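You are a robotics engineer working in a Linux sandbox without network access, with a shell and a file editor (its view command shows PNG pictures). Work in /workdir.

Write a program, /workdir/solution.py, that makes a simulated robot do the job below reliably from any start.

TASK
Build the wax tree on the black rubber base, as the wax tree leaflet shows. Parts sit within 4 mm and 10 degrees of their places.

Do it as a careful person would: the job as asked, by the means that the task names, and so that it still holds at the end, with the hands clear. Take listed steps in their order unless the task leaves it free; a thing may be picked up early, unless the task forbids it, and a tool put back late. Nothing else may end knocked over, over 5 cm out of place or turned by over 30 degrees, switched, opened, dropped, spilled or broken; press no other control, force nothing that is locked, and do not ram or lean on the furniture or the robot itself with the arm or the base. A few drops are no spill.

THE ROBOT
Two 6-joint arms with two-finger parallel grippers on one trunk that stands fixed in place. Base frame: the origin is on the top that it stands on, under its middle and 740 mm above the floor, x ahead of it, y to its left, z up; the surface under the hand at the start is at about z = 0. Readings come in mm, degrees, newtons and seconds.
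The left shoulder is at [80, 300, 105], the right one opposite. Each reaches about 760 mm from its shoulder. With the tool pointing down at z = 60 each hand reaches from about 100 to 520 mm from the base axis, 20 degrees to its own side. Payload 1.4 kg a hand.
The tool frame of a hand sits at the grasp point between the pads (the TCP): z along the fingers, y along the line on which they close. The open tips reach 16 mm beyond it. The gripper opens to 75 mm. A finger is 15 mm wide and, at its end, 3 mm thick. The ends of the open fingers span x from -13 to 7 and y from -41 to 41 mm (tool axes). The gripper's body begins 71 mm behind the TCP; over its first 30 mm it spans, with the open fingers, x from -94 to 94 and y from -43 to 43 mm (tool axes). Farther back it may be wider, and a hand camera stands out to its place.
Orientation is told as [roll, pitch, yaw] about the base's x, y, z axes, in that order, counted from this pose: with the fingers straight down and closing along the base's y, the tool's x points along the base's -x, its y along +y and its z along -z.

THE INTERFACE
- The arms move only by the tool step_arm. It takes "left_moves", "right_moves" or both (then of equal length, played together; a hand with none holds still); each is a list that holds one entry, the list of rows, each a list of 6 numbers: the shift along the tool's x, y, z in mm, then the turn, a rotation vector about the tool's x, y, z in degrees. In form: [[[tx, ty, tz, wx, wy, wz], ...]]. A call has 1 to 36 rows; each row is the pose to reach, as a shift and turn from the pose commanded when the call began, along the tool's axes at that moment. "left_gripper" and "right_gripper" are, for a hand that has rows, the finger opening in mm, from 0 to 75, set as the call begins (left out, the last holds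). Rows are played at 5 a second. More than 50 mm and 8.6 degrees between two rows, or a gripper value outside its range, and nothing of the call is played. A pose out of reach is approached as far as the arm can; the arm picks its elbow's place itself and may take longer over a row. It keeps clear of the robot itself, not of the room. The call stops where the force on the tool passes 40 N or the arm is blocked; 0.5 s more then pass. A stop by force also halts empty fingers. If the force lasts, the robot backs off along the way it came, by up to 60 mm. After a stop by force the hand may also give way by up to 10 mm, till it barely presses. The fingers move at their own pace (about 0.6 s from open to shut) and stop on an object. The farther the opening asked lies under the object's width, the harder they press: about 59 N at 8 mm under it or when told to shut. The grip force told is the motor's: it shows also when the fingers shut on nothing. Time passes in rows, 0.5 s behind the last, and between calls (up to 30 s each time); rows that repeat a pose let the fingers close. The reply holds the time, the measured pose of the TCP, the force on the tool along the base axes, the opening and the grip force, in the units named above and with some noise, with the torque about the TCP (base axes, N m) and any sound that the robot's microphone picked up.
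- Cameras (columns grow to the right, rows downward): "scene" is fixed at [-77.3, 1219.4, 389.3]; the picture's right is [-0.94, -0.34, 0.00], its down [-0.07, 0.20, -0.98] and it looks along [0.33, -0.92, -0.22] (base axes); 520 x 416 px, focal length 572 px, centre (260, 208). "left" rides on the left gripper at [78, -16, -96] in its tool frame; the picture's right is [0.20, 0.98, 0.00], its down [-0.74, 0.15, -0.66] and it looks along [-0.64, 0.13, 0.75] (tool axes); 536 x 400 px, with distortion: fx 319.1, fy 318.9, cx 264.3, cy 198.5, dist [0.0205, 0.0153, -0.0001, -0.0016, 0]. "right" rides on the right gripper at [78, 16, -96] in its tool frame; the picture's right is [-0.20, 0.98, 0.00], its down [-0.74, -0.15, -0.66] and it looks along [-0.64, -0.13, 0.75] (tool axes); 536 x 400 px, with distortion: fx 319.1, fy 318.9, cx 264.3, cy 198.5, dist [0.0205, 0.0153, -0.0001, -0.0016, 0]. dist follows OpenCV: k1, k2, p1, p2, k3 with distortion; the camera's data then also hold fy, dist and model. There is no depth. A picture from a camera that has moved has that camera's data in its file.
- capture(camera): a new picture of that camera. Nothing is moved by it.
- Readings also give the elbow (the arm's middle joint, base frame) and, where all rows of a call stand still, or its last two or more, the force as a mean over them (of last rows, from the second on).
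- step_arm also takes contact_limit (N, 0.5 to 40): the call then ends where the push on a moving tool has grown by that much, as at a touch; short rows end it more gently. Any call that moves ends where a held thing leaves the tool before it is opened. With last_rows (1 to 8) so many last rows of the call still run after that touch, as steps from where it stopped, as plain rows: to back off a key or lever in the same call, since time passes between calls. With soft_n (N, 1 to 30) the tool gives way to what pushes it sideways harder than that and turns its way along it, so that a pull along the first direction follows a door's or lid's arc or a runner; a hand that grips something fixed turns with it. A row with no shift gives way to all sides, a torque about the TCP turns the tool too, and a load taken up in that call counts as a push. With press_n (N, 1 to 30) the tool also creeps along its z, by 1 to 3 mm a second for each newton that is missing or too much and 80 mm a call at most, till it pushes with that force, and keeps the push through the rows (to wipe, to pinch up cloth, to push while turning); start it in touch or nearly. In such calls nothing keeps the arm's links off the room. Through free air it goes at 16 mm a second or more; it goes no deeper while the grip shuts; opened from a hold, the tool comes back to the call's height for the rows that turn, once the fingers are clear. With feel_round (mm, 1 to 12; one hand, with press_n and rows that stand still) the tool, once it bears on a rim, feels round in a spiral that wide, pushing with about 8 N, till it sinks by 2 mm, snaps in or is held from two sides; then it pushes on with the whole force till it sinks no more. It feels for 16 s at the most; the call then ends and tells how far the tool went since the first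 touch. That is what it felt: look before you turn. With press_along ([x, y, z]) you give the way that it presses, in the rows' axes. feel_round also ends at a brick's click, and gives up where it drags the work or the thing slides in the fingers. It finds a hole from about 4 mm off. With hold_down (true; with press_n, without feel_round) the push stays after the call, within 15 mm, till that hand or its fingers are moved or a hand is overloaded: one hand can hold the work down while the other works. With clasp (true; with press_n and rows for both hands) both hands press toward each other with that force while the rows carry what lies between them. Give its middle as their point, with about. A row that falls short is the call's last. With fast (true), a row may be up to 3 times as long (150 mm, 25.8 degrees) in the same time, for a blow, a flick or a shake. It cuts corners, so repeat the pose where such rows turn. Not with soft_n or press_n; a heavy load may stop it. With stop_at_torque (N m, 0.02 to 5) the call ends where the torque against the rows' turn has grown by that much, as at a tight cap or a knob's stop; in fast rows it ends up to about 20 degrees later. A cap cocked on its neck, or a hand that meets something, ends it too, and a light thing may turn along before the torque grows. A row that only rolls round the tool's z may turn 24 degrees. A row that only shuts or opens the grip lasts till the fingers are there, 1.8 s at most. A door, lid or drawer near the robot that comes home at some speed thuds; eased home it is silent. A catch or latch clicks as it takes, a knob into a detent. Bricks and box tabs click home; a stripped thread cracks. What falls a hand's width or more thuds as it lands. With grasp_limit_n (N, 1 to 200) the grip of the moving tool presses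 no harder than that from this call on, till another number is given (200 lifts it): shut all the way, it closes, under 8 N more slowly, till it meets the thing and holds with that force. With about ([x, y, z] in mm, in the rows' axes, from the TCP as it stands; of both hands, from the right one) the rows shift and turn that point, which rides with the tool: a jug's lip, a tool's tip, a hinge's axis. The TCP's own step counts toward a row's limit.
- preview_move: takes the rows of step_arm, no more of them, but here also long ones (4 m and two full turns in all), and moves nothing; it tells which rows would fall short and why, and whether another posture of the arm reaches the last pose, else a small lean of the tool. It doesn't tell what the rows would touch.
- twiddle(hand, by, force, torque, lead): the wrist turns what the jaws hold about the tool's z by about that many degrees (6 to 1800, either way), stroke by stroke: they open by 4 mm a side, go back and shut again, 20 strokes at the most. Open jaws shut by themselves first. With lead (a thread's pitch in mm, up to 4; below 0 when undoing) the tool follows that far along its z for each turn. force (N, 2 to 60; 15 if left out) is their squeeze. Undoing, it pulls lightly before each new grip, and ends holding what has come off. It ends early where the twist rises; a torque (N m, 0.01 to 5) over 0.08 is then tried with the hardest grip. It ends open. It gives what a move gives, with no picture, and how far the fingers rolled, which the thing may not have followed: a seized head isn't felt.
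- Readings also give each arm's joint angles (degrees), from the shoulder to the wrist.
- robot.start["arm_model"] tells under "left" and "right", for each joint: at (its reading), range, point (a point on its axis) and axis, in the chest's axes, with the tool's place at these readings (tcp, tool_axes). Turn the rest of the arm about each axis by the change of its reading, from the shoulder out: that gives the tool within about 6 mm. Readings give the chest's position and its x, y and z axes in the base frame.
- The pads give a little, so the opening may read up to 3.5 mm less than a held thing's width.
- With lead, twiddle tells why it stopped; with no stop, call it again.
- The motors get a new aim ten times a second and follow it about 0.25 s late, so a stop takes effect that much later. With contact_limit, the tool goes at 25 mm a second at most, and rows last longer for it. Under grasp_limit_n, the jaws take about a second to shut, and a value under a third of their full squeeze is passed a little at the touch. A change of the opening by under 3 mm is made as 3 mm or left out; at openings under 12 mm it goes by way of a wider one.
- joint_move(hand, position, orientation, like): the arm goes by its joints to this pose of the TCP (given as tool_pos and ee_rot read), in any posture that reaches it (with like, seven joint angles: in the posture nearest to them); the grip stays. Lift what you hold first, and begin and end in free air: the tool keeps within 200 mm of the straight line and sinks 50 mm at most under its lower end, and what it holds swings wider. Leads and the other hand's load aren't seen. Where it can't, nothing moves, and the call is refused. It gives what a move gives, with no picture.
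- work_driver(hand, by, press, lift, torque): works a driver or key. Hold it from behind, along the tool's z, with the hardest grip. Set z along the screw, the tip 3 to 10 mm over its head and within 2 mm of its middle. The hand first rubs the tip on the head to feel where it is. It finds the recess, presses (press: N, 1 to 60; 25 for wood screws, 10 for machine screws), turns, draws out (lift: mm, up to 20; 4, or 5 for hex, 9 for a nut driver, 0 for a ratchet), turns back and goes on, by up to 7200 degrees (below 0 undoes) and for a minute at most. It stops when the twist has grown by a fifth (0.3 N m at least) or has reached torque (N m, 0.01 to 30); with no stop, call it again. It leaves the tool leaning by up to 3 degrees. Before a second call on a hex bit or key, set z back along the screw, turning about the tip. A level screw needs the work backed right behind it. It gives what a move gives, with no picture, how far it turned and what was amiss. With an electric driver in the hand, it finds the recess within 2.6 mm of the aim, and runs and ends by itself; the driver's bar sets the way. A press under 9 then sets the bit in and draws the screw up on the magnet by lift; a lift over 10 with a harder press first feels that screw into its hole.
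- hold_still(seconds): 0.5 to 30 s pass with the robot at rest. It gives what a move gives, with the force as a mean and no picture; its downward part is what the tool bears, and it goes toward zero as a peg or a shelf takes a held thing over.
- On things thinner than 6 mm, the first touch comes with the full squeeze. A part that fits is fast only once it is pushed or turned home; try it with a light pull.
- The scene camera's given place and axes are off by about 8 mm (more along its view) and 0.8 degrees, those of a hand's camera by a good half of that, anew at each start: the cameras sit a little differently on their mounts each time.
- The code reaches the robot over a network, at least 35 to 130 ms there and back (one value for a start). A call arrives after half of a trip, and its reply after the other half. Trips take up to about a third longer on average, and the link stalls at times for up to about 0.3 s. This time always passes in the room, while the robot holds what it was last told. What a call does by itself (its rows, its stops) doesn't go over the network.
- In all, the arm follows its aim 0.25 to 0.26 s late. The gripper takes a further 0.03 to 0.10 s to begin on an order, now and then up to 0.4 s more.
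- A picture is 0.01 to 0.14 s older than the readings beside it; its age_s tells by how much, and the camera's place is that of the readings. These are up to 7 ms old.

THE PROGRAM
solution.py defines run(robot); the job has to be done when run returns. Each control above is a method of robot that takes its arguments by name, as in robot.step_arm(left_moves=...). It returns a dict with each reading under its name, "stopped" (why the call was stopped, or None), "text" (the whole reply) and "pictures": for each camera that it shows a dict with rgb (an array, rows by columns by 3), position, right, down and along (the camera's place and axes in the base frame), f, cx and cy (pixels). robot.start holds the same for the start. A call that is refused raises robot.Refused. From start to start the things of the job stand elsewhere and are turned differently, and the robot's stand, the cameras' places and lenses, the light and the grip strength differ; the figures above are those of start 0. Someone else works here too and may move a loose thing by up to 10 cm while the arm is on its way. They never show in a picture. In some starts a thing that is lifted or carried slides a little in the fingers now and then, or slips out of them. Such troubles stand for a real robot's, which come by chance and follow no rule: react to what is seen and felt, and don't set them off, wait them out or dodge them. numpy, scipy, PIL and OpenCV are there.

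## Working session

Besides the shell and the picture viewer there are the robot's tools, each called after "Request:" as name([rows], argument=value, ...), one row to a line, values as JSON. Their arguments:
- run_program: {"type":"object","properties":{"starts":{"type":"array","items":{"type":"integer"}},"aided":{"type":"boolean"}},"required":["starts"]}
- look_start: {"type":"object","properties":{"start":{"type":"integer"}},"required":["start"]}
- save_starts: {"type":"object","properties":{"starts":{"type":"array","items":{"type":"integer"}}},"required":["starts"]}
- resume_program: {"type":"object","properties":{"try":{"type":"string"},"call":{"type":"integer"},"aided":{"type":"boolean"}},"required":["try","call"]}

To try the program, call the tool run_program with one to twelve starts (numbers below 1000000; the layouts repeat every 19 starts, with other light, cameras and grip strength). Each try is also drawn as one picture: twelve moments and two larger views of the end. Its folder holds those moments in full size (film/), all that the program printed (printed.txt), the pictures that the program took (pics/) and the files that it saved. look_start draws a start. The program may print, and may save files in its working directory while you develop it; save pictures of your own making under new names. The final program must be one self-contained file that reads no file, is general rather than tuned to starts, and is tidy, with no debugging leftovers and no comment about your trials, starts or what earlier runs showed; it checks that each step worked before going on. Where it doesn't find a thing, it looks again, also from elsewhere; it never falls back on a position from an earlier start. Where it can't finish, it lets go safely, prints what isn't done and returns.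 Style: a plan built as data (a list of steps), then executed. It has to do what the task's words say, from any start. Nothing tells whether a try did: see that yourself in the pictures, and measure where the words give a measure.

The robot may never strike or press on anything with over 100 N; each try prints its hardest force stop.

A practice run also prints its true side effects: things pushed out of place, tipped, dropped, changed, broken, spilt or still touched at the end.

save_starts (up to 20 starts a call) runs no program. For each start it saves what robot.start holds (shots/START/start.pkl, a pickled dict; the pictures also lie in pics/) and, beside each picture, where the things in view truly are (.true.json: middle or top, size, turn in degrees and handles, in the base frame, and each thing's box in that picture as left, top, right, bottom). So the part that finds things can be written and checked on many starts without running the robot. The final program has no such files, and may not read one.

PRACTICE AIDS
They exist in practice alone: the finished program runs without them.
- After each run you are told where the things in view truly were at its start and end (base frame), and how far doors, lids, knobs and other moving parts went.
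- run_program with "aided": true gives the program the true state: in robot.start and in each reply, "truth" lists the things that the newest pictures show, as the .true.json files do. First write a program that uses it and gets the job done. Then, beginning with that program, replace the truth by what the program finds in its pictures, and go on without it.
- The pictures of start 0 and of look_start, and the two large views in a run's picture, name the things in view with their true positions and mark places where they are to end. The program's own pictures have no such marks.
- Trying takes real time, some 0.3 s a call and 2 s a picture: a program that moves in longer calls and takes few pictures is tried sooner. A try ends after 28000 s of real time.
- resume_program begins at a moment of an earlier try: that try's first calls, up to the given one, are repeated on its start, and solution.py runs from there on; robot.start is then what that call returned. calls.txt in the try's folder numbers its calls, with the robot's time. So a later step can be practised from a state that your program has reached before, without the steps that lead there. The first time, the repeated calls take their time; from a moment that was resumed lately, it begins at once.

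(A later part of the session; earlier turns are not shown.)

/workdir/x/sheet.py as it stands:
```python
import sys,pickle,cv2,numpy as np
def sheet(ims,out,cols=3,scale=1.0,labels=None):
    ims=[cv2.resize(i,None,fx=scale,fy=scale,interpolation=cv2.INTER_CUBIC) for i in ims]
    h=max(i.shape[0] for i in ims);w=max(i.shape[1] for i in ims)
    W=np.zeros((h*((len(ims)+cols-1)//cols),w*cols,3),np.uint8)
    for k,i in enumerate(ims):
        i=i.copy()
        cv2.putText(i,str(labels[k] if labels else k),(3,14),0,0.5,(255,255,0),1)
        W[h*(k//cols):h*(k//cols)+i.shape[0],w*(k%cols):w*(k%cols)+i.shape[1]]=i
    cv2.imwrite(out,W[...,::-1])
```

```bash
cd /workdir; ls; ls dev; wc -l src/*.py; cat dev/job.txt; cat dev/fresh.py; cat dev/drops.py; cat dev/resume.py
```

```text
dev
final_candidate_1.py
final_candidate_2.py
pics
runs
shots
solution.py
src
src_020
src_021
src_025
src_030
src_041
src_044
src_048
start0
v
x
__pycache__
build.sh
cmp.py
cov.py
crop.py
data.py
devsol.py
drops.py
e1.py
e22.py
e22b.py
e22c.py
e22d.py
e23.py
e31.py
e40.py
e41.py
e42.py
e43.py
e44.py
e45.py
e46.py
e47.py
e48.py
e49.py
e50.py
e51.py
e52.py
e53.py
e54.py
ed.py
ev.py
fresh.py
fresh_plain.py
hp.sh
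ih.py
ins.py
job.txt
judge.py
lfind.py
lfit.py
lg.sh
lost.py
mv.py
nz.py
part.sh
pk.sh
pp.py
probe.py
rel.py
resume.py
sh.py
shr.py
stray.py
sum.sh
sv.py
t.py
t1.py
t10.py
t11.py
t12.py
t13.py
t14.py
t15.py
t16.py
t2.py
t3.py
t4.py
t5.py
t6.py
t7.py
t8.py
t9.py
t9.sh
t_stem.py
tip.py
tr.py
tt.py
util.py
vis.py
wax.py
   121 src/a_geometry.py
   171 src/b_shapes.py
   104 src/c_kinematics.py
   149 src/d_belief.py
   194 src/e_picture.py
   165 src/f_arm.py
   328 src/g_world.py
   225 src/h_pilot.py
   452 src/i_skills.py
   245 src/j_plan.py
  2154 total
[('059_start110',548,3,1),('059_start115',558,3,1),('059_start116',702,5,1)]
import random
exec(open('/workdir/dev/drops.py').read(),globals())
seed=int(abs(sum(R.start['pictures']['scene']['position'])*100))
picks=random.Random(seed).sample(range(0,20),5)
print('DROPS',picks)
with_drops(R,picks,seed)
wax.run(R)
import random
def with_drops(R,picks,seed):
    """lets the part go late in the lift or early in the carry, at the given fresh picks"""
    rnd=random.Random(seed);opk=Fitter.pick;og=Arm.glide;seen=[];due=[]
    def pick(s,arm,t,g,w):
        fresh=not t.parent and not fallen(t.pose)
        n=sum(len(s.sitting(st)) for st in PLAN)
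        opk(s,arm,t,g,w)
        if fresh and n in picks and n not in seen:
            seen.append(n);due[:]=[arm]
    def glide(a,g,*b,**k):
        if due and a is due[0] and a.held:
            due.clear()
            if rnd.random()<.45:
                far=norm((a.poses(g)-a.poses(a.joints))[:3,3])
                og(a,a.joints+min(rnd.uniform(10,70)/far,.8)*(g-a.joints),*b,**k)
            print('   !! DROP',R.n,a.held.name,a.held.place()[:3,3]);a.grip(a.opening+12);raise Trouble('dropped on purpose')
        og(a,g,*b,**k)
    Fitter.pick=pick;Arm.glide=glide
import os,glob
st=os.getcwd().split('start')[-1] if 'start' in os.getcwd() else None
print('CWD',os.getcwd())
J=eval(open('/workdir/dev/job.txt').read())
key=min(J,key=lambda j:abs(float([l for l in open(f'/workdir/runs/{j[0]}/calls.txt') if l.startswith(f'{j[1]} ')][0].split()[1])-R.start['time_s']))
W,_=load(f'/workdir/runs/{key[0]}/ck_{key[1]}.pkl',R)
step=W.plan[key[2]-1];n0=len(W.sitting(step));oadv=Builder.advance
def adv(s,steps):
    if len(s.sitting(step))>=n0+key[3] and not any(a.held for a in s.arms): tree(s);raise SystemError('enough')
    return oadv(s,steps)
Builder.advance=adv
go(W,key[2],key[2])
```

```bash
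cd /workdir; cat src/i_*.py
```

```text
# ---------------------------------------------------------------- picking and putting

Transfer = namedtuple('Transfer', 'cost arm thing grasp width seat', defaults=[None] * 5)
NO_TRANSFER = Transfer(np.inf)
Offset = namedtuple('Offset', 'beside height tilt twist')


def cheapest(transfers):
    return min(transfers, key=lambda transfer: transfer.cost, default=NO_TRANSFER)


def erect(kind, place):
    """The place from which a part is drawn up: a slanted stem would jam in its hole."""
    if not kind.foot or fallen(place):
        return place
    pivot = kind.depth / 2 * Z
    return shift(carry(place, pivot)) @ turn(heading(place[:3, 0]) * Z) @ shift(-pivot)


class Seat(namedtuple('Seat', 'parent pose play datum tenant', defaults=[180, None, None])):
    """Where a part belongs: a pose on another thing or on the table, and the twist that it may have there.
    With a datum, the pose counts as if the parent were in line with that thing. A tenant has to be moved out first."""

    @property
    def fineness(self):
        """The twist to aim for."""
        return 0.3 + self.play / 6

    def place(self):
        below = self.parent.place() if self.parent else np.eye(4)
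        twist = Seat(None, below).offset(self.datum).twist if self.datum else 0
        return below @ turn(twist * Z) @ self.pose

    def turns(self, thing):
        """The seats in which a thing looks as it does in this one; if it sits there already, the nearest alone."""
        seats = [self._replace(pose=self.pose @ turn(yaw * Z)) for yaw in range(0, 360, thing.kind.period or 20)]
        if self.parent and thing.parent is self.parent:
            return [min(seats, key=lambda seat: norm(seat.pose - thing.pose))]
        return seats

    def offset(self, thing):
        pose = inv(self.place()) @ thing.place()
        return Offset(norm(pose[:2, 3]), pose[2, 3], lean(pose), wrap(heading(pose[:3, 0]), thing.kind.period or 1))

    def midway(self, thing):
        """The place between a thing in this seat and where it should be."""
        return thing.place() @ motion(six_of(inv(thing.place()) @ self.turns(thing)[0].place()) / 2)

    def distance(self, thing):
        return norm(np.multiply(self.offset(thing), [1, 1, 0.1, 0.1]))

    def has_home(self, thing):
        """Whether a thing is all the way in, however it is twisted."""
        beside, height, tilt, _ = self.offset(thing)
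        return max(beside, abs(height)) < 2.5 and tilt < 18

    def skews(self, thing):
        """Whether a thing is twisted by more than the play, of which it has less if it leans as well."""
        _, _, tilt, twist = self.offset(thing)
        return abs(twist) > self.play - min(tilt / 7, 1.1) ** 2

    def holds(self, thing):
        """Whether a thing sits within the 4 mm and 10 degrees that are asked for."""
        beside, height, tilt, twist = self.offset(thing)
        return np.hypot(beside, height) < 4 and max(tilt, abs(twist)) < 10


class Fitter(Pilot):
    """Takes parts and sets them into their seats."""

    AWKWARD = 90  # a transfer that costs more may be better made by way of the table
    WIDE, NARROW = 24, 12  # how much wider than a part the fingers open
    PLOUGH, TIPS = 8, 15.3  # their opening when they push a part, and how far they reach beyond the tool's centre
    SQUEEZE, TOUCH = 30, 4  # N
    GROPING = {'contact_limit': 25}  # for moves down among the boards
    CREEP = [0.2, 0.05, 0.2, 0.4, 1, 0.4]  # how a part may shift between the pads as it is pulled or pushed

    def hold_costs(self, arm, poses, opening, balls):
        """How awkward it is to work in each pose; infinite where it can't be done."""
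        joints = arm.solve(poses)
        costs, left = np.full(poses.shape[:-2], np.inf), leeway(joints)
        can = left > 4
        if can.any():
            clear, corners = self.clearance(arm, joints[can], opening, balls, False), self.corners(arm, joints[can], opening, False)
            berths = np.minimum(5 - hand_wire(opening)[:, 2] / 3, 12)  # the tips are guided more finely than the rest
            scrape = (self.ground.height(corners, berths) - corners[..., 2]).max(1)
            body, elbow = carry(poses[can], HAND.points)[..., 2].min(1), joints[can][:, 2]
            wants = np.maximum([9 - clear, 4.5 - clear, scrape, scrape - 5, 40 - body, 25 - self.room(corners), 80 - elbow], 0)
            cost = (30 / left[can] + [1 / 3, 10, 1 / 3, 4, 1 / 60, 1 / 15, 1 / 150] @ wants ** 2
                    + 3 * (norm(poses[can][:, :3, 3] - arm.stand[:3, 3], axis=1) / 400) ** 4)
            costs[can] = np.where((clear > 1) & (body > 2), cost, np.inf)
        return costs

    def gape(self, thing, width):
        return width + (self.NARROW if thing.parent or fallen(thing.pose) else self.WIDE)

    @staticmethod
    def grips(kind, place):
        """For each way to grip a part at a place: the width, the tool's poses, and how awkward each of them is.
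        With the camera tilted far up, the part hides its own lower end."""
        for grip in kind.grips:
            headings = grip.headings or heading(place[2]) + np.arange(0, 360, 180 if fallen(place) else 10)
            yaws, tilts = grid(headings, range(-120, 121) if fallen(place) else range(-60, 76, 5)).T
            costs = grip.cost + np.minimum(((tilts - 22) / 14) ** 2, 25) + 2 * np.clip(-15 - tilts, 0, 25)
            yield grip.width, place @ grasp_pose(grip.height, yaws, tilts), costs

    @staticmethod
    def grabs(kind, place):
        """Like `grips`, for taking a fallen part from above at any angle, which is good enough to shift it."""
        points, choices = carry(place, kind.shape.wire(2)), grid((0, 180), (-40, -30, -15, 0, 15, 30, 40))
        for slant, aside in grid(range(-75, 91, 15), (-5, 0, 5)):
            frame = shift(carry(place, kind.grips[0].height * Z)) @ turn((heading(place[:3, 2]) + slant) * Z) @ shift(aside * X)
            along, across, _ = carry(inv(frame), points).T
            low, high = np.percentile(across[np.abs(along) < 6], [0, 100])
            poses = frame @ shift((low + high) / 2 * Y) @ grasp_pose(0, *choices.T)
            yield high - low, poses, abs(slant) / 8 + 2 * abs(aside) + (choices[:, 1] / 20) ** 2

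    def transfers(self, thing, place, seats, grips=None):
        """For each seat the easiest way to get a thing into it from a place with one grasp; the tips keep off the ground."""
        best, balls, heights = [NO_TRANSFER] * len(seats), self.obstacles([thing]), carry(place, thing.kind.shape.points)[:, 2]
        stages = np.array([[place], [erect(thing.kind, place)]])
        for arm, (width, poses, costs) in itertools.product(self.arms, grips or self.grips(thing.kind, place)):
            gape = self.gape(thing, width)
            tips = carry(poses, grid((-7, 7), (-gape / 2, gape / 2), [self.TIPS]))[..., 2].min(1)
            rise = np.maximum(heights.min() + min(0.13 * np.ptp(heights), 3) - tips, 0)
            grasps = inv(place) @ shift(np.outer(rise, Z)) @ poses
            costs = np.where(np.abs(poses[:, 2, 1]) < 0.2, costs + rise, np.inf) + self.hold_costs(arm, stages @ grasps, gape, balls).max(0)
            for tried in thing.tries if norm((place - thing.place())[:3, 3]) < 3 else ():
                alike = np.einsum('nij,ij->nj', grasps[:, :3, 1:3], tried[:3, 1:3]) ** 8
                costs += alike[:, 0] * (8 * alike[:, 1] + 30 * fallen(place))
            can = np.isfinite(costs)
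            if can.any():
                best = [cheapest([rival, self.delivery(arm, thing, grasps[can], costs[can], width, seat)])
                        for rival, seat in zip(best, seats)]
        return best

    def delivery(self, arm, thing, grasps, costs, width, seat):
        """The best of some grasps for working at a seat."""
        turns, balls = seat.turns(thing), self.obstacles([thing, seat.tenant] + self.borne(thing))
        poses = np.array([turned.place() for turned in turns])[:, None] @ grasps
        costs = costs + self.hold_costs(arm, poses, width + self.NARROW, balls) + 40 * bool(seat.tenant)
        way, grasp = np.unravel_index(costs.argmin(), costs.shape)
        return Transfer(costs.min(), arm, thing, grasps[grasp], width, turns[way])

    def space(self, points, balls):
        """How much free table there is round each point."""
        from_balls = (cdist(points, balls[:, :3]) - balls[:, 3]).min(1)
        return np.min([self.ground.margin(points), self.room(points[:, None]) - 40, from_balls], axis=0)

    def rests(self, thing, pose):
        """Seats on free spots of the table that have a thing as in a pose, but at all headings."""
        balls, shape = self.obstacles([thing] + self.borne(thing)), thing.kind.shape
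        pose = shift(-np.r_[carry(pose, shape.middle)[:2], carry(pose, shape.points)[:, 2].min()]) @ pose
        points, seats = Ground.POINTS, []
        space = self.space(points, balls) - shape.radius
        merits = np.minimum(space, 60) - np.abs(points[:, 0] - 320) / 8 - norm(points - thing.middle(), axis=1) / 20
        for _ in range(6):
            if space.max() > 8:
                spot = points[space > 8][merits[space > 8].argmax()]
                seats += [Seat(None, shift(spot) @ turn(yaw * Z) @ pose) for yaw in range(0, 360, 30)]
                space[norm(points - spot, axis=1) < 100] = 0
        return seats

    def relay(self, thing, seats):
        """The transfer to the place on the table from which a thing is best brought to one of its seats.
        A pattern whose faces are upright is laid on its edge; any other ends up on its face."""
        kind, place = thing.kind, thing.place()
        edgewise = kind.foot and abs(place[2, 1]) < 0.25

        def sequel(pose):
            if kind.foot and not edgewise:
                pose = shift([*pose[:2, 3], 3]) @ turn((heading(pose[:3, 2]) + 90) * Z) @ tipped(*ON_FACE)
            return min(cheapest(self.transfers(thing, pose, seats)).cost, 300) + 100 * bool(kind.foot and not fallen(place))

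        rests = self.rests(thing, tipped(*ON_EDGE) if edgewise else place)
        firsts = self.transfers(thing, place, rests, fallen(place) and self.grabs(kind, place))
        return cheapest(first._replace(cost=first.cost + sequel(first.seat.pose)) for first in firsts if first.cost < np.inf)

    def servo(self, arm, look, goal, point, tolerance, patience=30):
        """Nudges an arm till `look()` shows it in the posture `goal()`. The tolerance widens as the tries go by."""
        least = np.inf
        for tries in range(patience):
            look()
            rates = arm.strictness(point, tolerance)
            error = norm(rates @ (goal() - arm.joints))
            least = min(least, error)
            if least > 3 + 40 / (1 + tries) and tries > 3:
                break
            if error < 1.3 + 1.5 * tries / patience or not arm.mend(goal(), rates):
                return
        raise Astray(f'the {arm.side} hand does not come to rest at its goal')

    def confirm(self, arms, *things):
        """Looks with some arms, makes sure that their pictures do not speak against some things, and gives all that they show."""
        judged, seen = [], []
        for arm in arms:
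            verdicts = self.look(arm, steady=seen)
            judged += verdicts
            seen += filter(verdicts.get, verdicts)
        for thing in things:
            if thing not in seen and (thing in judged or thing not in self.things):
                raise Trouble(f'the {thing.name} is not where it should be')
        return seen

    def eye(self, arms, target, *things):
        """Like `confirm`, but the target, or some of the stack that it belongs to, has to be seen."""
        if not any(seen.stack()[-1] is target.stack()[-1] for seen in self.confirm(arms, target, *things)):
            self.judge(target.stack()[-1], False, arms[0].camera.place()[:3, 3])
            raise Trouble(f'the {target.name} is not in sight')

    def shake(self, thing):
        """Allows for what a touch may have done to a thing and to all below it."""
        for each in thing.stack():
            each.loosen(self.jolt(each) * (0.05 if each.parent else 0.005))

    def approach(self, arm, thing, grasp, width):
        """Brings the open fingers down round a thing. A fallen one may be out of sight behind a board."""
        def goal(height):
            return raised(arm.solve(thing.place() @ grasp), height)

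        thing.tries.append(grasp)
        self.travel(arm, goal(65), self.gape(thing, width))
        self.confirm([arm], thing)
        arm.glide(goal(32), pace=0.6)
        look, options = (self.confirm, self.GROPING) if fallen(thing.place()) else (self.eye, {})
        look([arm], thing)
        arm.glide(goal(3), pace=0.6, **options)

    def seize(self, arm, thing, grasp, width):
        """Shuts the fingers on the thing between them; on the tree it does so gently. A fallen thing is tried even
        if something keeps the hand from the very spot, and it may swing round between the pads."""
        askew = fallen(thing.place())
        with suppress(Astray if askew else ()):
            self.servo(arm, lambda: self.confirm([arm], thing), lambda: arm.solve(thing.place() @ grasp), PINCH,
                       [0.4, 0.4, 1.5, 0.8, 0.8, 2] if thing.parent else [0.9, 0.9, 1.5, 2, 2, 3], 6 if askew else 30)
        arm.grip(0, grasp_limit_n=self.TOUCH if thing.parent else self.SQUEEZE)
        self.shake(thing)
        if not (2 if askew else width - 4) < arm.opening < width + 4:
            arm.grip(self.gape(thing, width))
            if askew:
                self.judge(thing, False, arm.camera.place()[:3, 3])
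            raise Trouble(f'the fingers did not close on the {thing.name}')
        thing.attach(arm.tool)
        arm.held, arm.deliveries = thing, 0
        thing.loosen(self.slide(thing, [1.5, 1.5, 1, 10, 5, 10] if askew else [0.4, 1.2, 0.4, 2, 1.5, 3]))
        self.confirm([arm], thing)

    def stem_is_free(self, arm):
        """Whether the lower end of the held pattern shows."""
        picture, colour = self.capture(arm), arm.held.kind.colour
        end = picture.paint([Solid(colour, Shape([stem(5)]), arm.held.seen_from(arm.camera)[0])])
        return cv2.mean(picture.likeness[colour], end)[0] > 0.2

    def pick(self, arm, thing, grasp, width):
        """Takes a thing up. A pattern that brings its board along is put back."""
        home, plugged = Seat(thing.parent, thing.pose), thing.kind.foot and not fallen(thing.pose)
        self.approach(arm, thing, grasp, width)
        self.seize(arm, thing, grasp, width)
        if home.parent:
            arm.grip(0, grasp_limit_n=self.SQUEEZE)
        if plugged and slanted(thing.place()):
            arm.glide(raised(arm.solve(erect(thing.kind, thing.place()) @ inv(thing.pose)), 1), pace=0.4, straight=True)
        below = arm.joints
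        arm.lift(55)
        thing.loosen(self.slide(thing, self.CREEP))
        self.confirm([arm], thing)
        if plugged and arm.opening > 2 and not self.stem_is_free(arm):
            arm.glide(below, pace=0.3, straight=True)
            self.release(arm, home)
            raise Trouble(f'the {thing.name} sticks in its hole')

    def move(self, arm, thing, grasp, width, seat):
        self.pick(arm, thing, grasp, width)
        self.deliver(arm, [seat])

    def strokes(self, thing):
        """The ways to push a fallen thing toward free table with the fingertips, as (cost, arm, first pose, last pose)."""
        balls, points = self.obstacles([thing]), carry(thing.pose, thing.kind.shape.wire(2))
        centre = carry(thing.pose, thing.kind.grips[0].height * Z) * (1 - Z)
        angles = grid(range(-40, 41, 10), (-20, 0, 20), range(0, 360, 20))
        hands = turn(angles * Z) @ turn(angles * (1 - Z)) @ FINGERS_DOWN @ shift(-self.TIPS * Z)
        tips = carry(hands, grid((-7, 7), (-7, 7), [self.TIPS]))[..., 2].min(1)
        hands = shift(np.outer(max(points[:, 2].min(), 0) + 0.5 - tips, Z)) @ hands
        for frame in shift(centre) @ turn(np.outer(range(0, 360, 15), Z)):
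            along, across, _ = carry(inv(frame), points).T
            spots = carry(frame, np.outer([along[np.abs(across) < 8].min() - 10, 20, 40, 60], X))
            space = self.space(spots[1:], balls)
            for arm in self.arms if space[-1] > 8 else ():
                poses = shift(spots)[:, None] @ hands
                costs = self.hold_costs(arm, poses, self.PLOUGH, balls).max(0) + tips ** 2 / 2
                best = costs.argmin()
                yield costs[best] + (np.maximum(8 - space, 0) ** 2).sum() - min(space[-1], 40), arm, poses[0, best], poses[-1, best]

    def sweep(self, thing):
        """Pushes a fallen thing out of a tight spot, where it has to be found anew. Tells whether there was a way."""
        cost, arm, *poses = min(self.strokes(thing), key=lambda stroke: stroke[0], default=(np.inf, None))
        if cost > 2 * self.AWKWARD:
            return False
        self.travel(arm, raised(arm.solve(poses[0]), 50), self.PLOUGH)
        for pose in poses:
            self.look(arm)
            arm.glide(arm.solve(pose), pace=0.3, straight=True, **self.GROPING)
        arm.lift(55)
        if thing in self.things:
            self.forget(thing)
        return True

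    def straighten(self, arm, thing, grasp, width, seat):
        """Turns a part in its seat till it is in line, unless a close look shows that it is."""
        self.approach(arm, thing, inv(thing.place()) @ seat.midway(thing) @ grasp if thing.kind.foot else grasp, width)
        self.confirm([arm], thing)
        if seat.skews(thing):
            (self.square if thing.kind.foot else self.turn_back)(arm, thing, grasp, width, seat)
        self.leave([arm], thing)

    def square(self, arm, thing, grasp, width, seat):
        """Lets the pads bring a pattern into line without gripping it."""
        self.servo(arm, lambda: self.look(arm), lambda: arm.solve(seat.place() @ grasp), PINCH, [0.6, 0.6, 1.5, 1.5, 1.5, 1.5])
        for opening in width + 4, width, width + 4, self.gape(thing, width):
            arm.grip(opening, grasp_limit_n=self.TOUCH)
        thing.pose = seat.pose
        thing.loosen(2 * self.jolt(thing))

    def turn_back(self, arm, thing, grasp, width, seat):
        self.seize(arm, thing, grasp, width)
        place = shift(Z / 2) @ seat.place()
        with suppress(Trouble):
            self.servo(arm, lambda: self.look(arm), lambda: arm.solve(place @ inv(thing.pose)), thing.pose[:3, 3],
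                       [0.5, 0.5, 1, 0.6, 0.6, seat.fineness])
        self.release(arm, seat)

    def deliver(self, arm, seats):
        """Brings the held thing to the easiest of some seats. If this grasp is no good for that, it goes on the table."""
        thing = arm.held

        def best(choices):
            return cheapest(self.delivery(arm, thing, inv(thing.pose)[None], 0, arm.opening, seat) for seat in choices)

        arm.deliveries += 1 + len(thing.misses)
        transfer = best(seats if arm.deliveries < 4 else [])
        for pose in [np.eye(4)] * (not thing.kind.foot) + [thing.place(), FINGERS_DOWN @ thing.pose]:
            if transfer.cost > self.AWKWARD and arm.deliveries > 1:
                transfer = cheapest([transfer, best(self.rests(thing, pose))])
        if transfer.cost == np.inf:
            raise Trouble(f'the {thing.name} sits badly in the hand')
        if transfer.seat.parent:
            self.put(arm, transfer.seat)
        else:
            self.lay(arm, transfer.seat)

    def release(self, arm, seat):
        """Lets go in two stages, so that the part sinks into its seat between the pads."""
        thing = arm.held
        for opening in arm.opening + np.array([3.3, self.NARROW]):
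            arm.grip(opening)
        arm.held = None
        thing.attach(seat.parent)
        thing.pose = shift((seat.pose - thing.pose)[2, 3] * Z) @ thing.pose
        thing.loosen(variance([0.3, 0.3, 2, 3, 3, 3] if seat.parent else [1.5, 1.5, 1.5, 3, 3, 3]))

    def leave(self, arms, thing):
        """Takes the first arm's open hand off a part on the tree, and sees how the part sits."""
        self.shake(thing.parent)
        self.confirm(arms)
        arms[0].lift(50)
        self.shake(thing)
        for below in thing.stack()[1:-1]:
            below.come_to_rest()
        self.eye(arms, thing.parent, thing)

    def lose(self, arm, seats):
        """Gives up the thing that has left a hand. If it was over a seat, it is looked for there first."""
        thing, arm.held = arm.held, None
        for seat in sorted(seats, key=lambda seat: seat.distance(thing))[:1]:
            if seat.offset(thing).beside < 5:
                thing.attach(seat.parent)
                thing.pose, thing.misses = seat.pose, [Z]
                return
        self.forget(thing)

    def lay(self, arm, seat):
        """Lays the held thing down on the table."""
        self.travel(arm, raised(arm.solve(seat.pose @ inv(arm.held.pose)), 45))
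        self.look(arm)
        arm.glide(raised(arm.solve(seat.pose @ inv(arm.held.pose)), 2), pace=0.4, straight=True)
        arm.held.tries.clear()
        self.release(arm, seat)
        arm.lift(55)
        self.look(arm)

    def put(self, arm, seat):
        """Lines the held part up over its seat, lowers it well into it, and lets go. The tree is loose and bears no push."""
        thing, depth = arm.held, arm.held.kind.depth

        def tip():
            return thing.pose[:3, 3]

        def entry():
            return arm.solve(seat.place() @ shift((depth - 1) * Z) @ inv(thing.pose))

        def gap():
            """How far over the rim the part is lined up; the longer the arm's lever, the more its nudges stray."""
            return max(arm.rates(tip())[2, 1] ** 2 / 12, 3)

        def hover(extra=0):
            return entry() + SHOULDER * (1 + gap() + extra) / arm.rates(tip())[2, 1]

        def height():
            return seat.offset(thing).height

        def look():
            self.eye(eyes, seat.parent, thing)

        def feel():
            thing.loosen(self.slide(thing, self.CREEP))
            self.shake(seat.parent)
            look()

        def enter():
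            self.servo(arm, look, hover, tip(), [0.25, 0.25, gap() / 2, 1.3, 1.3, seat.fineness])
            above, level = arm.joints, seat.place()
            for _ in range(3):
                arm.sink(tip(), height() - depth + 4.2)
                feel()
                beside = seat.offset(thing).beside
                tipping = lean(inv(level) @ seat.place()) * bool(thing.kind.foot)  # a stem on a cup's rim tips the wheel
                if height() < depth - max(1.5 + 2 * tipping, 2.5) and beside < 2.5:
                    return True
                if beside > (0.9 if height() > depth - 1.2 else 2.5) or tipping > 0.9:
                    break
            arm.nudge((above - arm.joints) * SHOULDER)
            feel()
            return False

        self.travel(arm, raised(entry(), 45))
        self.confirm([arm], thing, seat.parent)
        eyes = [arm] + self.watch(arm, carry(seat.place(), (depth + 5) * Z), entry())
        look()
        arm.glide(hover(gap()), pace=0.6, straight=True)
        if not any(enter() for _ in range(4)):
            raise Trouble(f'the {thing.name} does not find its seat')
        for force in [] if thing.kind.foot else [0, 2, 6]:
            if height() < 3.5:
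                break
            way = arm.rates(tip())[:3, 1]
            if not force and (height() - 2) * norm(way[:2]) < -way[2]:
                arm.sink(tip(), height() - 2)
            else:
                arm.press(raised(arm.joints, 1 - height()), tip(), force)
            feel()
        self.release(arm, seat)
        self.leave(eyes, thing)
```

```bash
cd /workdir; cat src/j_*.py
```

```text
# ---------------------------------------------------------------- the job

Step = namedtuple('Step', 'title part count level seats play')
Step.__doc__ = """Sets some parts of one kind. The seats are poses on the part of the trunk at that level, where the base is
at 0. A part that is twisted by more than the play gets straightened."""

CUPS = [spoke @ shift([0, CUP_CIRCLE, 3.4]) for spoke in SPOKES]
PLAN = [
    Step('set the sprue button into the base', 'button', 1, 0, [shift(8.1 * Z)], 60),
    Step('set the first wheel on the button', 'wheel', 1, 1, [shift(30 * Z) @ turn(yaw * Z) for yaw in range(0, 72, 6)], 8),
    Step('set the rings into the first wheel', 'ring', 5, 2, CUPS, 7),
    Step('set the second wheel on the first', 'wheel', 1, 2, [shift(46 * Z)], 4),
    Step('set the crescents into the second wheel', 'crescent', 5, 3, CUPS, 7),
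    Step('set the third wheel on the second', 'wheel', 1, 3, [shift(46 * Z)], 4),
    Step('set the drops into the third wheel', 'drop', 5, 4, CUPS, 7),
    Step('set the star on top', 'star', 1, 4, [shift(46 * Z) @ spoke for spoke in SPOKES], 7),
]


class Builder(Fitter):
    """Works through a plan, and sets right what goes wrong on the way."""

    SPARE_TRIES, TOUCH_UPS, SWEEPS, DEAD_ENDS = 25, 2, 4, 3

    def __init__(self, robot, plan):
        super().__init__(robot)
        self.plan, self.reopened = plan, set()
        self.touch_ups, self.sweeps, self.dead_ends = Counter(), Counter(), Counter()

    def trunk(self):
        """The base and the parts that are stacked on its axis, from below."""
        bases = sorted(self.loose('base'), key=lambda base: (len(self.borne(base)), len(base.sights)))[-1:]
        parts = [thing for base in bases for thing in self.borne(base) if not thing.kind.foot]
        return bases + sorted(parts, key=lambda thing: len(thing.stack()))

    def seats(self, step):
        """A step's seats. All along the trunk they are in line with the first wheel."""
        trunk = self.trunk()
        return [Seat(parent, pose, step.play, trunk[2] if step.count == 1 and step.level > 2 else None)
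                for parent in trunk[step.level:][:1] for pose in step.seats]

    def cover(self, step):
        """The parts of the trunk that lie over a step's parts."""
        return self.trunk()[step.level + 1 + (step.count == 1):]

    def sitting(self, step):
        """The parts that a step has set so far, with their seats."""
        seats = self.seats(step)
        return {thing: min(seats, key=lambda seat: seat.distance(thing))
                for thing in self.things if seats and thing.parent is seats[0].parent and thing.name == step.part}

    def free(self, step):
        taken = self.sitting(step).values()
        return [seat for seat in self.seats(step) if len(taken) < step.count and not any(seat.pose is each.pose for each in taken)]

    def holds(self, step):
        return sum(seat.holds(thing) for thing, seat in self.sitting(step).items()) == step.count

    def askew(self, step):
        """The parts of a step that are worth setting right, with their seats. One that is out of bounds gets twice the tries,
        and is worth taking a single part off the tree again."""
        cover = self.cover(step)
        if cover and (self.borne(cover[0]) or step.title in self.reopened or self.holds(step)):
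            return {}
        return {thing: seat for thing, seat in self.sitting(step).items()
                if self.touch_ups[thing] < self.TOUCH_UPS * (seat.skews(thing) if seat.has_home(thing) and seat.holds(thing) else 2)}

    def supply(self, step):
        """The parts off the tree that may serve in a step. A wheel that bears patterns belongs to their tier."""
        patterns = [each.part for each in self.plan if each.level == step.level + 1]
        things = [thing for thing in self.things if thing.name == step.part and thing.proven and not thing.stack()[1:]]
        return ([thing for thing in things if any(each.name in patterns for each in self.borne(thing))]
                or [thing for thing in things if not self.borne(thing)])

    def missing(self, steps):
        """What has yet to be found for some steps."""
        wanted = Counter(['base'] + [step.part for step in steps for _ in range(step.count)])
        return wanted - Counter(thing.name for thing in self.things if thing.proven and (thing.parent or not thing.misses))

    def outlook(self, step, seat):
        """How awkward the patterns of the later steps will be if this step's part goes into a seat."""
        cost = 0
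        for later in self.plan:
            if later.count > 1 and self.loose(later.part):
                parts = sorted(self.loose(later.part), key=lambda thing: thing.pose[0, 3])
                thing, tier = parts[len(parts) // 2], seat.pose @ shift(46 * (later.level - step.level - 1) * Z)
                transfers = self.transfers(thing, thing.pose, [Seat(seat.parent, tier @ pose) for pose in later.seats])
                cost += sum(min(transfer.cost, 60) ** 2 / 30 for transfer in transfers)
        return cost

    def rescue(self, step, thing):
        """The next transfer for a part that is hard to bring. It may go by way of the table, or another may make room for it."""
        sitting, free = self.sitting(step), self.free(step)
        moves = {tenant: cheapest(self.transfers(tenant, tenant.place(), free)) for tenant in sitting}
        seats = free + [seat._replace(tenant=tenant) for tenant, seat in sitting.items() if moves[tenant].cost < self.AWKWARD]
        best = cheapest(self.transfers(thing, thing.place(), seats) + [self.relay(thing, seats)])
        return moves.get(best.seat and best.seat.tenant, best)

    def choose(self, step):
        """The next transfer: the easiest where there is a choice, and the hardest first where all have to be made.
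        If there seem to be too many patterns, those count that were seen the most."""
        things = sorted(self.supply(step), key=lambda thing: -len(thing.sights))[:len(self.free(step)) if step.count > 1 else None]
        best = cheapest(self.rescue(step, thing) for thing in things if thing.kind.foot and fallen(thing.pose))
        if best.cost < np.inf:
            return best
        table = [self.transfers(thing, thing.place(), self.free(step)) for thing in things]
        by_seat, by_thing = ([best for best in map(cheapest, rows) if best.cost < self.AWKWARD] for rows in (zip(*table), table))
        if not by_seat:
            return cheapest(self.rescue(step, thing) for thing in things)
        if step.count > 1:
            return max(by_seat + by_thing, key=lambda transfer: transfer.cost)
        return min(by_seat, key=lambda transfer: transfer.cost + (len(by_seat) > 1 and self.outlook(step, transfer.seat)))

    def places_for(self, thing, steps):
        return [seat for step in steps if thing in self.supply(step) and not self.cover(step) for seat in self.free(step)]

    def removal(self):
        """The transfer that takes the top of the trunk down to the table."""
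        top = self.trunk()[-1]
        return cheapest(self.transfers(top, top.place(), self.rests(top, np.eye(4))))

    def cramped(self, step, thing):
        """Whether a part has fallen into a tight spot, from which it is hard to take."""
        return (fallen(thing.pose) and self.space(thing.middle()[None], self.obstacles([thing]))[0] < 25
                and self.rescue(step, thing).cost > self.AWKWARD)

    def bring(self, step):
        """Brings one of a step's parts; what covers its seats has to come off first, and one in a tight spot has to come out."""
        transfer = NO_TRANSFER
        if self.supply(step) and self.cover(step):
            transfer = self.removal()
        elif self.supply(step) and self.free(step):
            if self.sweeps[step.title] < self.SWEEPS and any(self.sweep(thing) for thing in self.supply(step) if self.cramped(step, thing)):
                self.sweeps[step.title] += 1
                return
            transfer = self.choose(step)
        if transfer.cost == np.inf:
            self.dead_ends[step.title] += 1
            raise Trouble(f'no way is seen to {step.title}')
        self.move(*transfer[1:])

    def touch_up(self, step):
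        """Makes a move to set one of a step's parts right, if that is called for and can be done. Tells whether it did."""
        for thing, seat in self.askew(step).items():
            if self.cover(step):
                self.reopened.add(step.title)
                transfer = self.removal()
                if transfer.cost < self.AWKWARD:
                    self.move(*transfer[1:])
                return True
            home, place, grips = seat.has_home(thing), thing.place(), None
            if home and thing.kind.foot:
                place = seat.midway(thing)
                grips = [next(self.grips(thing.kind, place))]
            transfer, = self.transfers(thing, place, [seat], grips)
            if transfer.cost < (self.AWKWARD if home and seat.holds(thing) else np.inf):
                self.touch_ups[thing] += 1
                (self.straighten if home else self.move)(*transfer[1:])
                return True
        return False

    def advance(self, steps):
        """Makes the next move that some steps need. Tells whether they need none."""
        due = [step for step in steps if len(self.sitting(step)) < step.count][:1]
        for arm in self.arms:
            if arm.held:
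                self.deliver(arm, self.places_for(arm.held, due))
                return False
        for step in steps:
            if step in due:
                self.bring(step)
                return False
            if self.touch_up(step):
                return False
        return True

    def recover(self):
        """Gets the hands clear after a mishap, feels whether they still hold anything, and looks for what is gone."""
        for arm in self.arms:
            if arm.held:
                arm.grip(0)
                arm.held.loosen(self.jolt(arm.held))
                if arm.opening < 2:
                    self.lose(arm, self.places_for(arm.held, self.plan))
            balls = self.obstacles(self.load(arm))
            if self.clearance(arm, arm.joints[None], arm.opening, balls)[0] < 15 or arm.tool.place()[2, 3] < 70:
                arm.lift(45)
            arm.settle()
            self.look(arm, explore=True)
        self.survey(lambda: not self.missing(self.plan), self.MOST_VIEWS // 5)

    def persist(self, action, tries):
        """Repeats an action till it succeeds, and recovers from its troubles. Tells whether it did."""
        for _ in range(tries):
            try:
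                if action():
                    return True
            except (Trouble, self.robot.Refused) as trouble:
                print(f'Trying again: {trouble}.')
                with suppress(Trouble, self.robot.Refused):
                    self.recover()
        return False

    def take_stock(self):
        self.survey(lambda: self.loose('leaflet') and not self.missing(self.plan))
        return not self.missing(self.plan)

    def do(self, steps):
        """Does the last of some steps, and sees to it that the earlier ones still hold."""
        def attempt():
            hopeful = [step for step in steps if self.dead_ends[step.title] < self.DEAD_ENDS]
            self.survey(lambda: not self.missing(hopeful), self.MOST_VIEWS // (3 if any(map(self.supply, hopeful)) else 1))
            if not self.missing(self.plan):
                self.losses.clear()
            return self.advance(hopeful)

        return self.persist(attempt, steps[-1].count + self.SPARE_TRIES)

    def withdraw(self):
        """Puts down what a hand still holds, and folds the arms."""
        for arm in self.arms:
            if arm.held:
                self.deliver(arm, [])
            self.travel(arm, TUCKED)
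        return True

    def build(self):
        """Gives the steps that are not done."""
        for arm in self.arms:
            arm.settle()
            self.look(arm, explore=True)
        self.persist(self.take_stock, 3)
        for count in range(1, len(self.plan) + 1):
            if not self.do(self.plan[:count]):
                break
        self.persist(self.withdraw, 4)
        return [step for step in self.plan if not self.holds(step)]


def run(robot):
    undone = Builder(robot, PLAN).build()
    for step in undone:
        print(f'Not done: {step.title}.')
    if not undone:
        print('The wax tree stands as the leaflet shows it.')
```

```bash
cd /workdir; cat dev/util.py; cat dev/devsol.py; grep -n "ON_EDGE\|ON_FACE\|ON_HEAD\|def tipped\|def fallen\|def slanted" -r src; ls runs/063_start110 runs/064_start115 | head -80
```

```text
import sys,pickle,time,re
sys.path.insert(0,'/workdir/x');sys.path.insert(0,'/workdir/dev')
import wax
from wax import *
from sheet import sheet
np.set_printoptions(precision=2,suppress=True,linewidth=200)
def overlay(W,arm,pic,sc=2,gamma=.8):
    im=cv2.resize((255*(pic.rgb.clip(0,255)/255)**gamma).astype(np.uint8),None,fx=sc,fy=sc,interpolation=cv2.INTER_CUBIC)
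    hands,things=W.solids(arm)
    for t,s in list(things.items())+[(None,h) for h in hands]:
        P,N=pic.contour(s,W.hiding(arm,t) if t else [])
        c=(255,128,0) if t is None else (255,0,255) if t.misses else (0,255,255) if t.proven else (255,255,255)
        for u in((pic.pixels(carry(s.pose,P))+.5)*sc).astype(int): im[u[1],u[0]]=c;im[u[1],u[0]-1]=c
    return im[::-1,::-1].copy()
def desc(t):
    T=t.place();return f"{t.name}({T[0,3]:.1f},{T[1,3]:.1f},{T[2,3]:.1f} y{heading(T[:3,0]):.0f} l{lean(T):.1f} e{len(t.sights)} m{len(t.misses)})"
class Rec:
    """robot proxy that counts calls and logs replies"""
    def __init__(s,robot):
        s._r=robot;s.start=robot.start;s.Refused=robot.Refused;s.n=0;s.last=robot.start;s.log=[];s.t0=time.time();s.truth=None;s.where={}
    def __getattr__(s,name):
        if name.startswith('_'): raise AttributeError(name)
        def f(**k):
            s.n+=1;r=getattr(s._r,name)(**k)
            if name!='capture': s.last=r
            else: s.truth=r.get('truth')
            ex={a:b for a,b in r.items() if not a.startswith(('left','right','chest','truth','pictures','text','time_s')) and b}
            if ex: print('   !!',s.n,name,ex)
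            tx=[l for l in r['text'].splitlines() if not l.startswith(('left_','right_','chest','time_s','truth'))]
            key=re.sub(r'[-0-9.]','',str(tx)[:150])
            if tx and name=='step_arm' and (key not in s.where or 'short' in key): print('   !!',s.n,str(tx)[:400]);s.where[key]=1
            for t in r.get('truth') or []:
                if 'base' in t['name'] or 'board' in t['name']:
                    p=np.array(t['centre']);q=s.where.get(t['name'],p)
                    if norm(p-q)>1.9: print('   !! moved',s.n,t['name'],q,p)
                    s.where[t['name']]=p
            return r
        return f
    def __getstate__(s): return {'n':s.n}
def snap(W,arm,tag):
    cv2.imwrite(f'o_{W.robot.n:04d}_{arm.side[0]}_{tag}.jpg',overlay(W,arm,W.lastpic)[...,::-1],[1,92])
_cap=World.capture
def cap(s,arm):
    World.lastpic=_cap(s,arm);return World.lastpic
World.capture=cap
def save(W,extra=None):
    pickle.dump((W,extra),open(f'ck_{W.robot.n}.pkl','wb'));print('CHECKPOINT',W.robot.n)
class _Any(tuple):
    def __new__(c,*a): return tuple.__new__(c,a)
class _U(pickle.Unpickler):
    def find_class(s,m,n): return _Any if n=='Step' else super().find_class(m,n)
def unpickle(path):
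    W,extra=_U(open(path,'rb')).load();W.plan=wax.PLAN;W.__dict__.setdefault('touch_ups',Counter());W.__dict__.setdefault('dead_ends',Counter());W.__dict__.setdefault('sweeps',Counter());W.__dict__.setdefault('reopened',set());[(a.__dict__.setdefault('trail',[]),a.__dict__.setdefault('strays',np.zeros(6))) for a in W.arms];W.arms[0].mate,W.arms[1].mate=W.arms[::-1];return W,extra
def load(path,R):
    W,extra=unpickle(path);R.n=W.robot.n;W.robot=R
    for a in W.arms: a.robot=R
    return W,extra
def tree(W):
    o=[]
    for st in PLAN:
        sit=sorted(W.sitting(st).items(),key=lambda p:heading(p[1].pose[:3,3]))
        if sit: o.append(st.part[:2]+' '+' '.join((lambda f:f"{f.twist:+.0f}/{f.tilt:.0f}"+(f"(b{f.beside:.1f} h{f.height:.1f})" if max(f.beside,abs(f.height))>1.5 else ''))(seat.offset(t))+'?'*len(t.misses) for t,seat in sit))
    print('TREE',' | '.join(o))
def instrument(R,every=True):
    ol=World.look;oln=World.learn;ot=World.track;notes=[]
    def learn(s,rates,fit,floor):
        o=oln(s,rates,fit,floor);notes.append(f'{fit.share:.2f}/{fit.count}/{o[1]:.0f}');return o
    def track(s,p,arm,t,*a):
        M,H=t.seen_from(arm.camera);sg=np.sqrt(np.linalg.eigvalsh((H@s.belief.spread@H.T)[:2,:2])[-1])
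        n=len(notes);r=ot(s,p,arm,t,*a)
        if len(notes)>n and t.kind.foot and sg>5: notes[-1]+=f'~{sg:.0f}'
        if len(notes)>n: notes[-1]=t.name[:2]+('*' if t.parent and not isinstance(t.parent,Thing) else '')+notes[-1]
        elif r is False: notes.append(t.name[:2]+'MISS')
        return r
    def look(s,arm,explore=False,steady=()):
        notes.clear();before=list(s.things);seen=ol(s,arm,explore,steady)
        o=f"{R.n} t{R.last['time_s']} look {arm.side[0]} "+' '.join(notes)
        new=[desc(t) for t in s.things if t not in before];lost=[desc(t) for t in before if t not in s.things]
        if new:o+=f' NEW {new}'
        if lost:o+=f' LOST {lost}'
        print(o)
        f=getattr(World,'focus',None)
        if f and f[0] in s.things:
            t,seat=f;M,H=t.seen_from(seat.parent);print('      in seat',six_of(inv(seat.place())@t.place()),'sd',np.sqrt(np.diag(H@s.belief.spread@H.T))[:3],'on',six_of(seat.parent.place()) if seat.parent else '')
        if every: snap(s,arm,'')
        back=inv(arm.camera.place())
        pickle.dump(dict(n=R.n,truth=R.truth,side=arm.side,cam=arm.camera.place(),tools=[(back@a.tool.place(),a.opening) for a in s.arms],things=[(t.name,back@t.place(),seen.get(t),len(t.misses)) for t in s.things]),open('looks.pkl','ab'))
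        return seen
    World.look=look;World.learn=learn;World.track=track
    on=Arm.nudge;og=Arm.glide;ogr=Arm.grip;op=Arm.play;om=Arm.mend;osk=Arm.sink;opr=Arm.press;oput=Fitter.put
    def nudge(a,c):
        q=a.joints;tag[0]='nudge';on(a,c);print('      nudge',c,'got',a.joints-q)
    def glide(a,g,*b,**k):
        tag[0]='glide'
        try: og(a,g,*b,**k)
        finally: print('      glide',a.side,g.round(),'err',a.joints-g,a.tool.place()[:3,3].round(),'F',a.force)
    def mend(a,g,r):
        print('      error',r@(g-a.joints));return om(a,g,r)
    def grip(a,*b,**k):
        tag[0]='grip';ogr(a,*b,**k);print('      grip',b,a.opening,R.last[a.side+'_gripper_force'])
    def sink(a,p,d):
        q=a.joints;tag[0]='sink';osk(a,p,d);print(f'      SINK {d:.1f}',a.joints-q,'F',a.force)
    def press(a,g,p,f):
        q=a.joints;tag[0]='press';opr(a,g,p,f);print('      PRESS',f,g-q,'got',a.joints-q,'F',R.log[-2]['F'])
    def play(a,rows,*b,**k):
        e=dict(n=R.n,side=a.side,tag=tag[0],q0=a.joints,aim0=a.aim,rows=np.vstack(rows),held=a.held and a.held.name)
        op(a,rows,*b,**k);e.update(q1=a.joints,F=a.force);R.log.append(e);pickle.dump(e,open('moves.pkl','ab'))
    def put(s,arm,seat,*b):
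        World.focus=(arm.held,seat)
        try: return oput(s,arm,seat,*b)
        finally: World.focus=None
    opick=Fitter.approach;oadv=Builder.advance
    def pick(s,arm,t,g,w,*a):
        print('PICK',R.n,arm.side,desc(t),'width',w,'tilt %.0f'%((180-lean(g))*-np.sign(g[2,0])));opick(s,arm,t,g,w,*a)
    def advance(s,step):
        save(s);tree(s)
        return oadv(s,step)
    ost=Fitter.straighten
    def straighten(s,arm,t,g,w,seat):
        print('STRAIGHTEN',R.n,t.name,np.array(seat.offset(t)))
        World.focus=(t,seat)
        try: ost(s,arm,t,g,w,seat)
        finally: World.focus=None;print('STRAIGHTENED',R.n,t.name,np.array(seat.offset(t)))
    Fitter.straighten=straighten
    ors=World.respin
    def respin(s,p,t,*a):
        q=t.pose;r=ors(s,p,t,*a)
        if r: print('RESPIN',R.n,t.name,six_of(inv(q)@t.pose)[3:])
        return r
    World.respin=respin
    opk=Fitter.pick
    def pk(s,arm,t,g,w): opk(s,arm,t,g,w);print('in hand',six_of(t.pose@g))
    Fitter.pick=pk
    och=Builder.choose
    def choose(s,*a):
        t=time.time();r=och(s,*a);print('choose cost %.0f'%r.cost,'relay' if r.seat and not r.seat.parent else '','%.1f s'%(time.time()-t));return r
    Builder.choose=choose
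    osw=Fitter.sweep
    def sweep(s,t):
        t0=time.time();b=min(s.strokes(t),key=lambda k:k[0],default=None)
        print('   !! SWEEP',R.n,desc(t),b and (round(b[0]) if b[0]<1e9 else 'inf',b[1].side,b[2][:3,3].round(),b[3][:3,3].round(),round(180-lean(b[2]))),'%.1f s'%(time.time()-t0))
        return osw(s,t)
    Fitter.sweep=sweep
    Fitter.approach=pick;Builder.advance=advance
    tag=[''];Arm.nudge=nudge;Arm.glide=glide;Arm.grip=grip;Arm.play=play;Arm.mend=mend;Arm.sink=sink;Arm.press=press;Fitter.put=put
def records(path):
    f=open(path,'rb')
    while True:
        try: yield pickle.load(f)
        except EOFError: return

import sys; sys.path.insert(0,'/workdir/dev')
from util import *
import traceback
def go(W,first,last=8):
    for count in range(first,last+1):
        if not W.do(W.plan[:count]): break
    W.persist(W.withdraw,4)
    print('Not done',[s.title for s in W.plan if not W.holds(s)])
def run(robot):
    R=Rec(robot);instrument(R)
    try:
        if robot.start['time_s']>0: exec(open('/workdir/dev/resume.py').read(),dict(globals(),R=R))
        else: exec(open('/workdir/dev/fresh.py').read(),dict(globals(),R=R))
    except Exception: traceback.print_exc(file=sys.stdout)
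    print('\n'*60+' '*3000)
src/i_skills.py:172:                pose = shift([*pose[:2, 3], 3]) @ turn((heading(pose[:3, 2]) + 90) * Z) @ tipped(*ON_FACE)
src/i_skills.py:175:        rests = self.rests(thing, tipped(*ON_EDGE) if edgewise else place)
src/b_shapes.py:101:ON_FACE, ON_EDGE, ON_HEAD = (90, 0), (71, 90), (180, 0)
src/b_shapes.py:149:    return Kind(colour, Shape(pieces), mirrored(balls + [(0, 3, 3), (0, 10, 4)]), 180, 5, [ON_FACE, ON_EDGE], grips, 9)
src/g_world.py:273:        leaning = [ON_HEAD, *itertools.product((60, 90, 120) if kind.foot else (20, 60, 90, 120), range(0, kind.period or 1, 45))]
src/a_geometry.py:62:def tipped(tilt, roll):
src/a_geometry.py:98:def slanted(T):
src/a_geometry.py:102:def fallen(T):
runs/063_start110:
calls.txt
ck_1019.pkl
ck_1048.pkl
ck_1068.pkl
ck_1086.pkl
ck_1111.pkl
ck_1125.pkl
ck_1146.pkl
ck_1166.pkl
ck_1186.pkl
ck_548.pkl
ck_570.pkl
ck_590.pkl
ck_610.pkl
ck_639.pkl
ck_659.pkl
ck_681.pkl
ck_701.pkl
ck_727.pkl
ck_753.pkl
ck_773.pkl
ck_793.pkl
ck_819.pkl
ck_841.pkl
ck_861.pkl
ck_881.pkl
ck_901.pkl
ck_930.pkl
ck_959.pkl
ck_979.pkl
ck_999.pkl
film
film.png
looks.pkl
moves.pkl
o_0552_r_.jpg
o_0554_r_.jpg
o_0556_r_.jpg
o_0558_r_.jpg
o_0560_r_.jpg
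o_0562_r_.jpg
o_0565_r_.jpg
o_0570_r_.jpg
o_0572_r_.jpg
o_0574_r_.jpg
o_0576_r_.jpg
o_0578_r_.jpg
o_0580_r_.jpg
o_0582_r_.jpg
o_0585_r_.jpg
o_0590_r_.jpg
o_0592_r_.jpg
o_0594_r_.jpg
o_0596_r_.jpg
o_0598_r_.jpg
o_0600_r_.jpg
o_0602_r_.jpg
o_0605_r_.jpg
o_0610_r_.jpg
o_0612_r_.jpg
o_0614_r_.jpg
o_0616_r_.jpg
o_0618_r_.jpg
o_0620_r_.jpg
o_0622_r_.jpg
o_0624_r_.jpg
o_0626_r_.jpg
o_0629_r_.jpg
o_0631_r_.jpg
o_0634_r_.jpg
o_0639_r_.jpg
o_0641_r_.jpg
o_0643_r_.jpg
o_0645_r_.jpg
o_0647_r_.jpg
o_0649_r_.jpg
o_0651_r_.jpg
o_0654_r_.jpg
o_0659_r_.jpg
```

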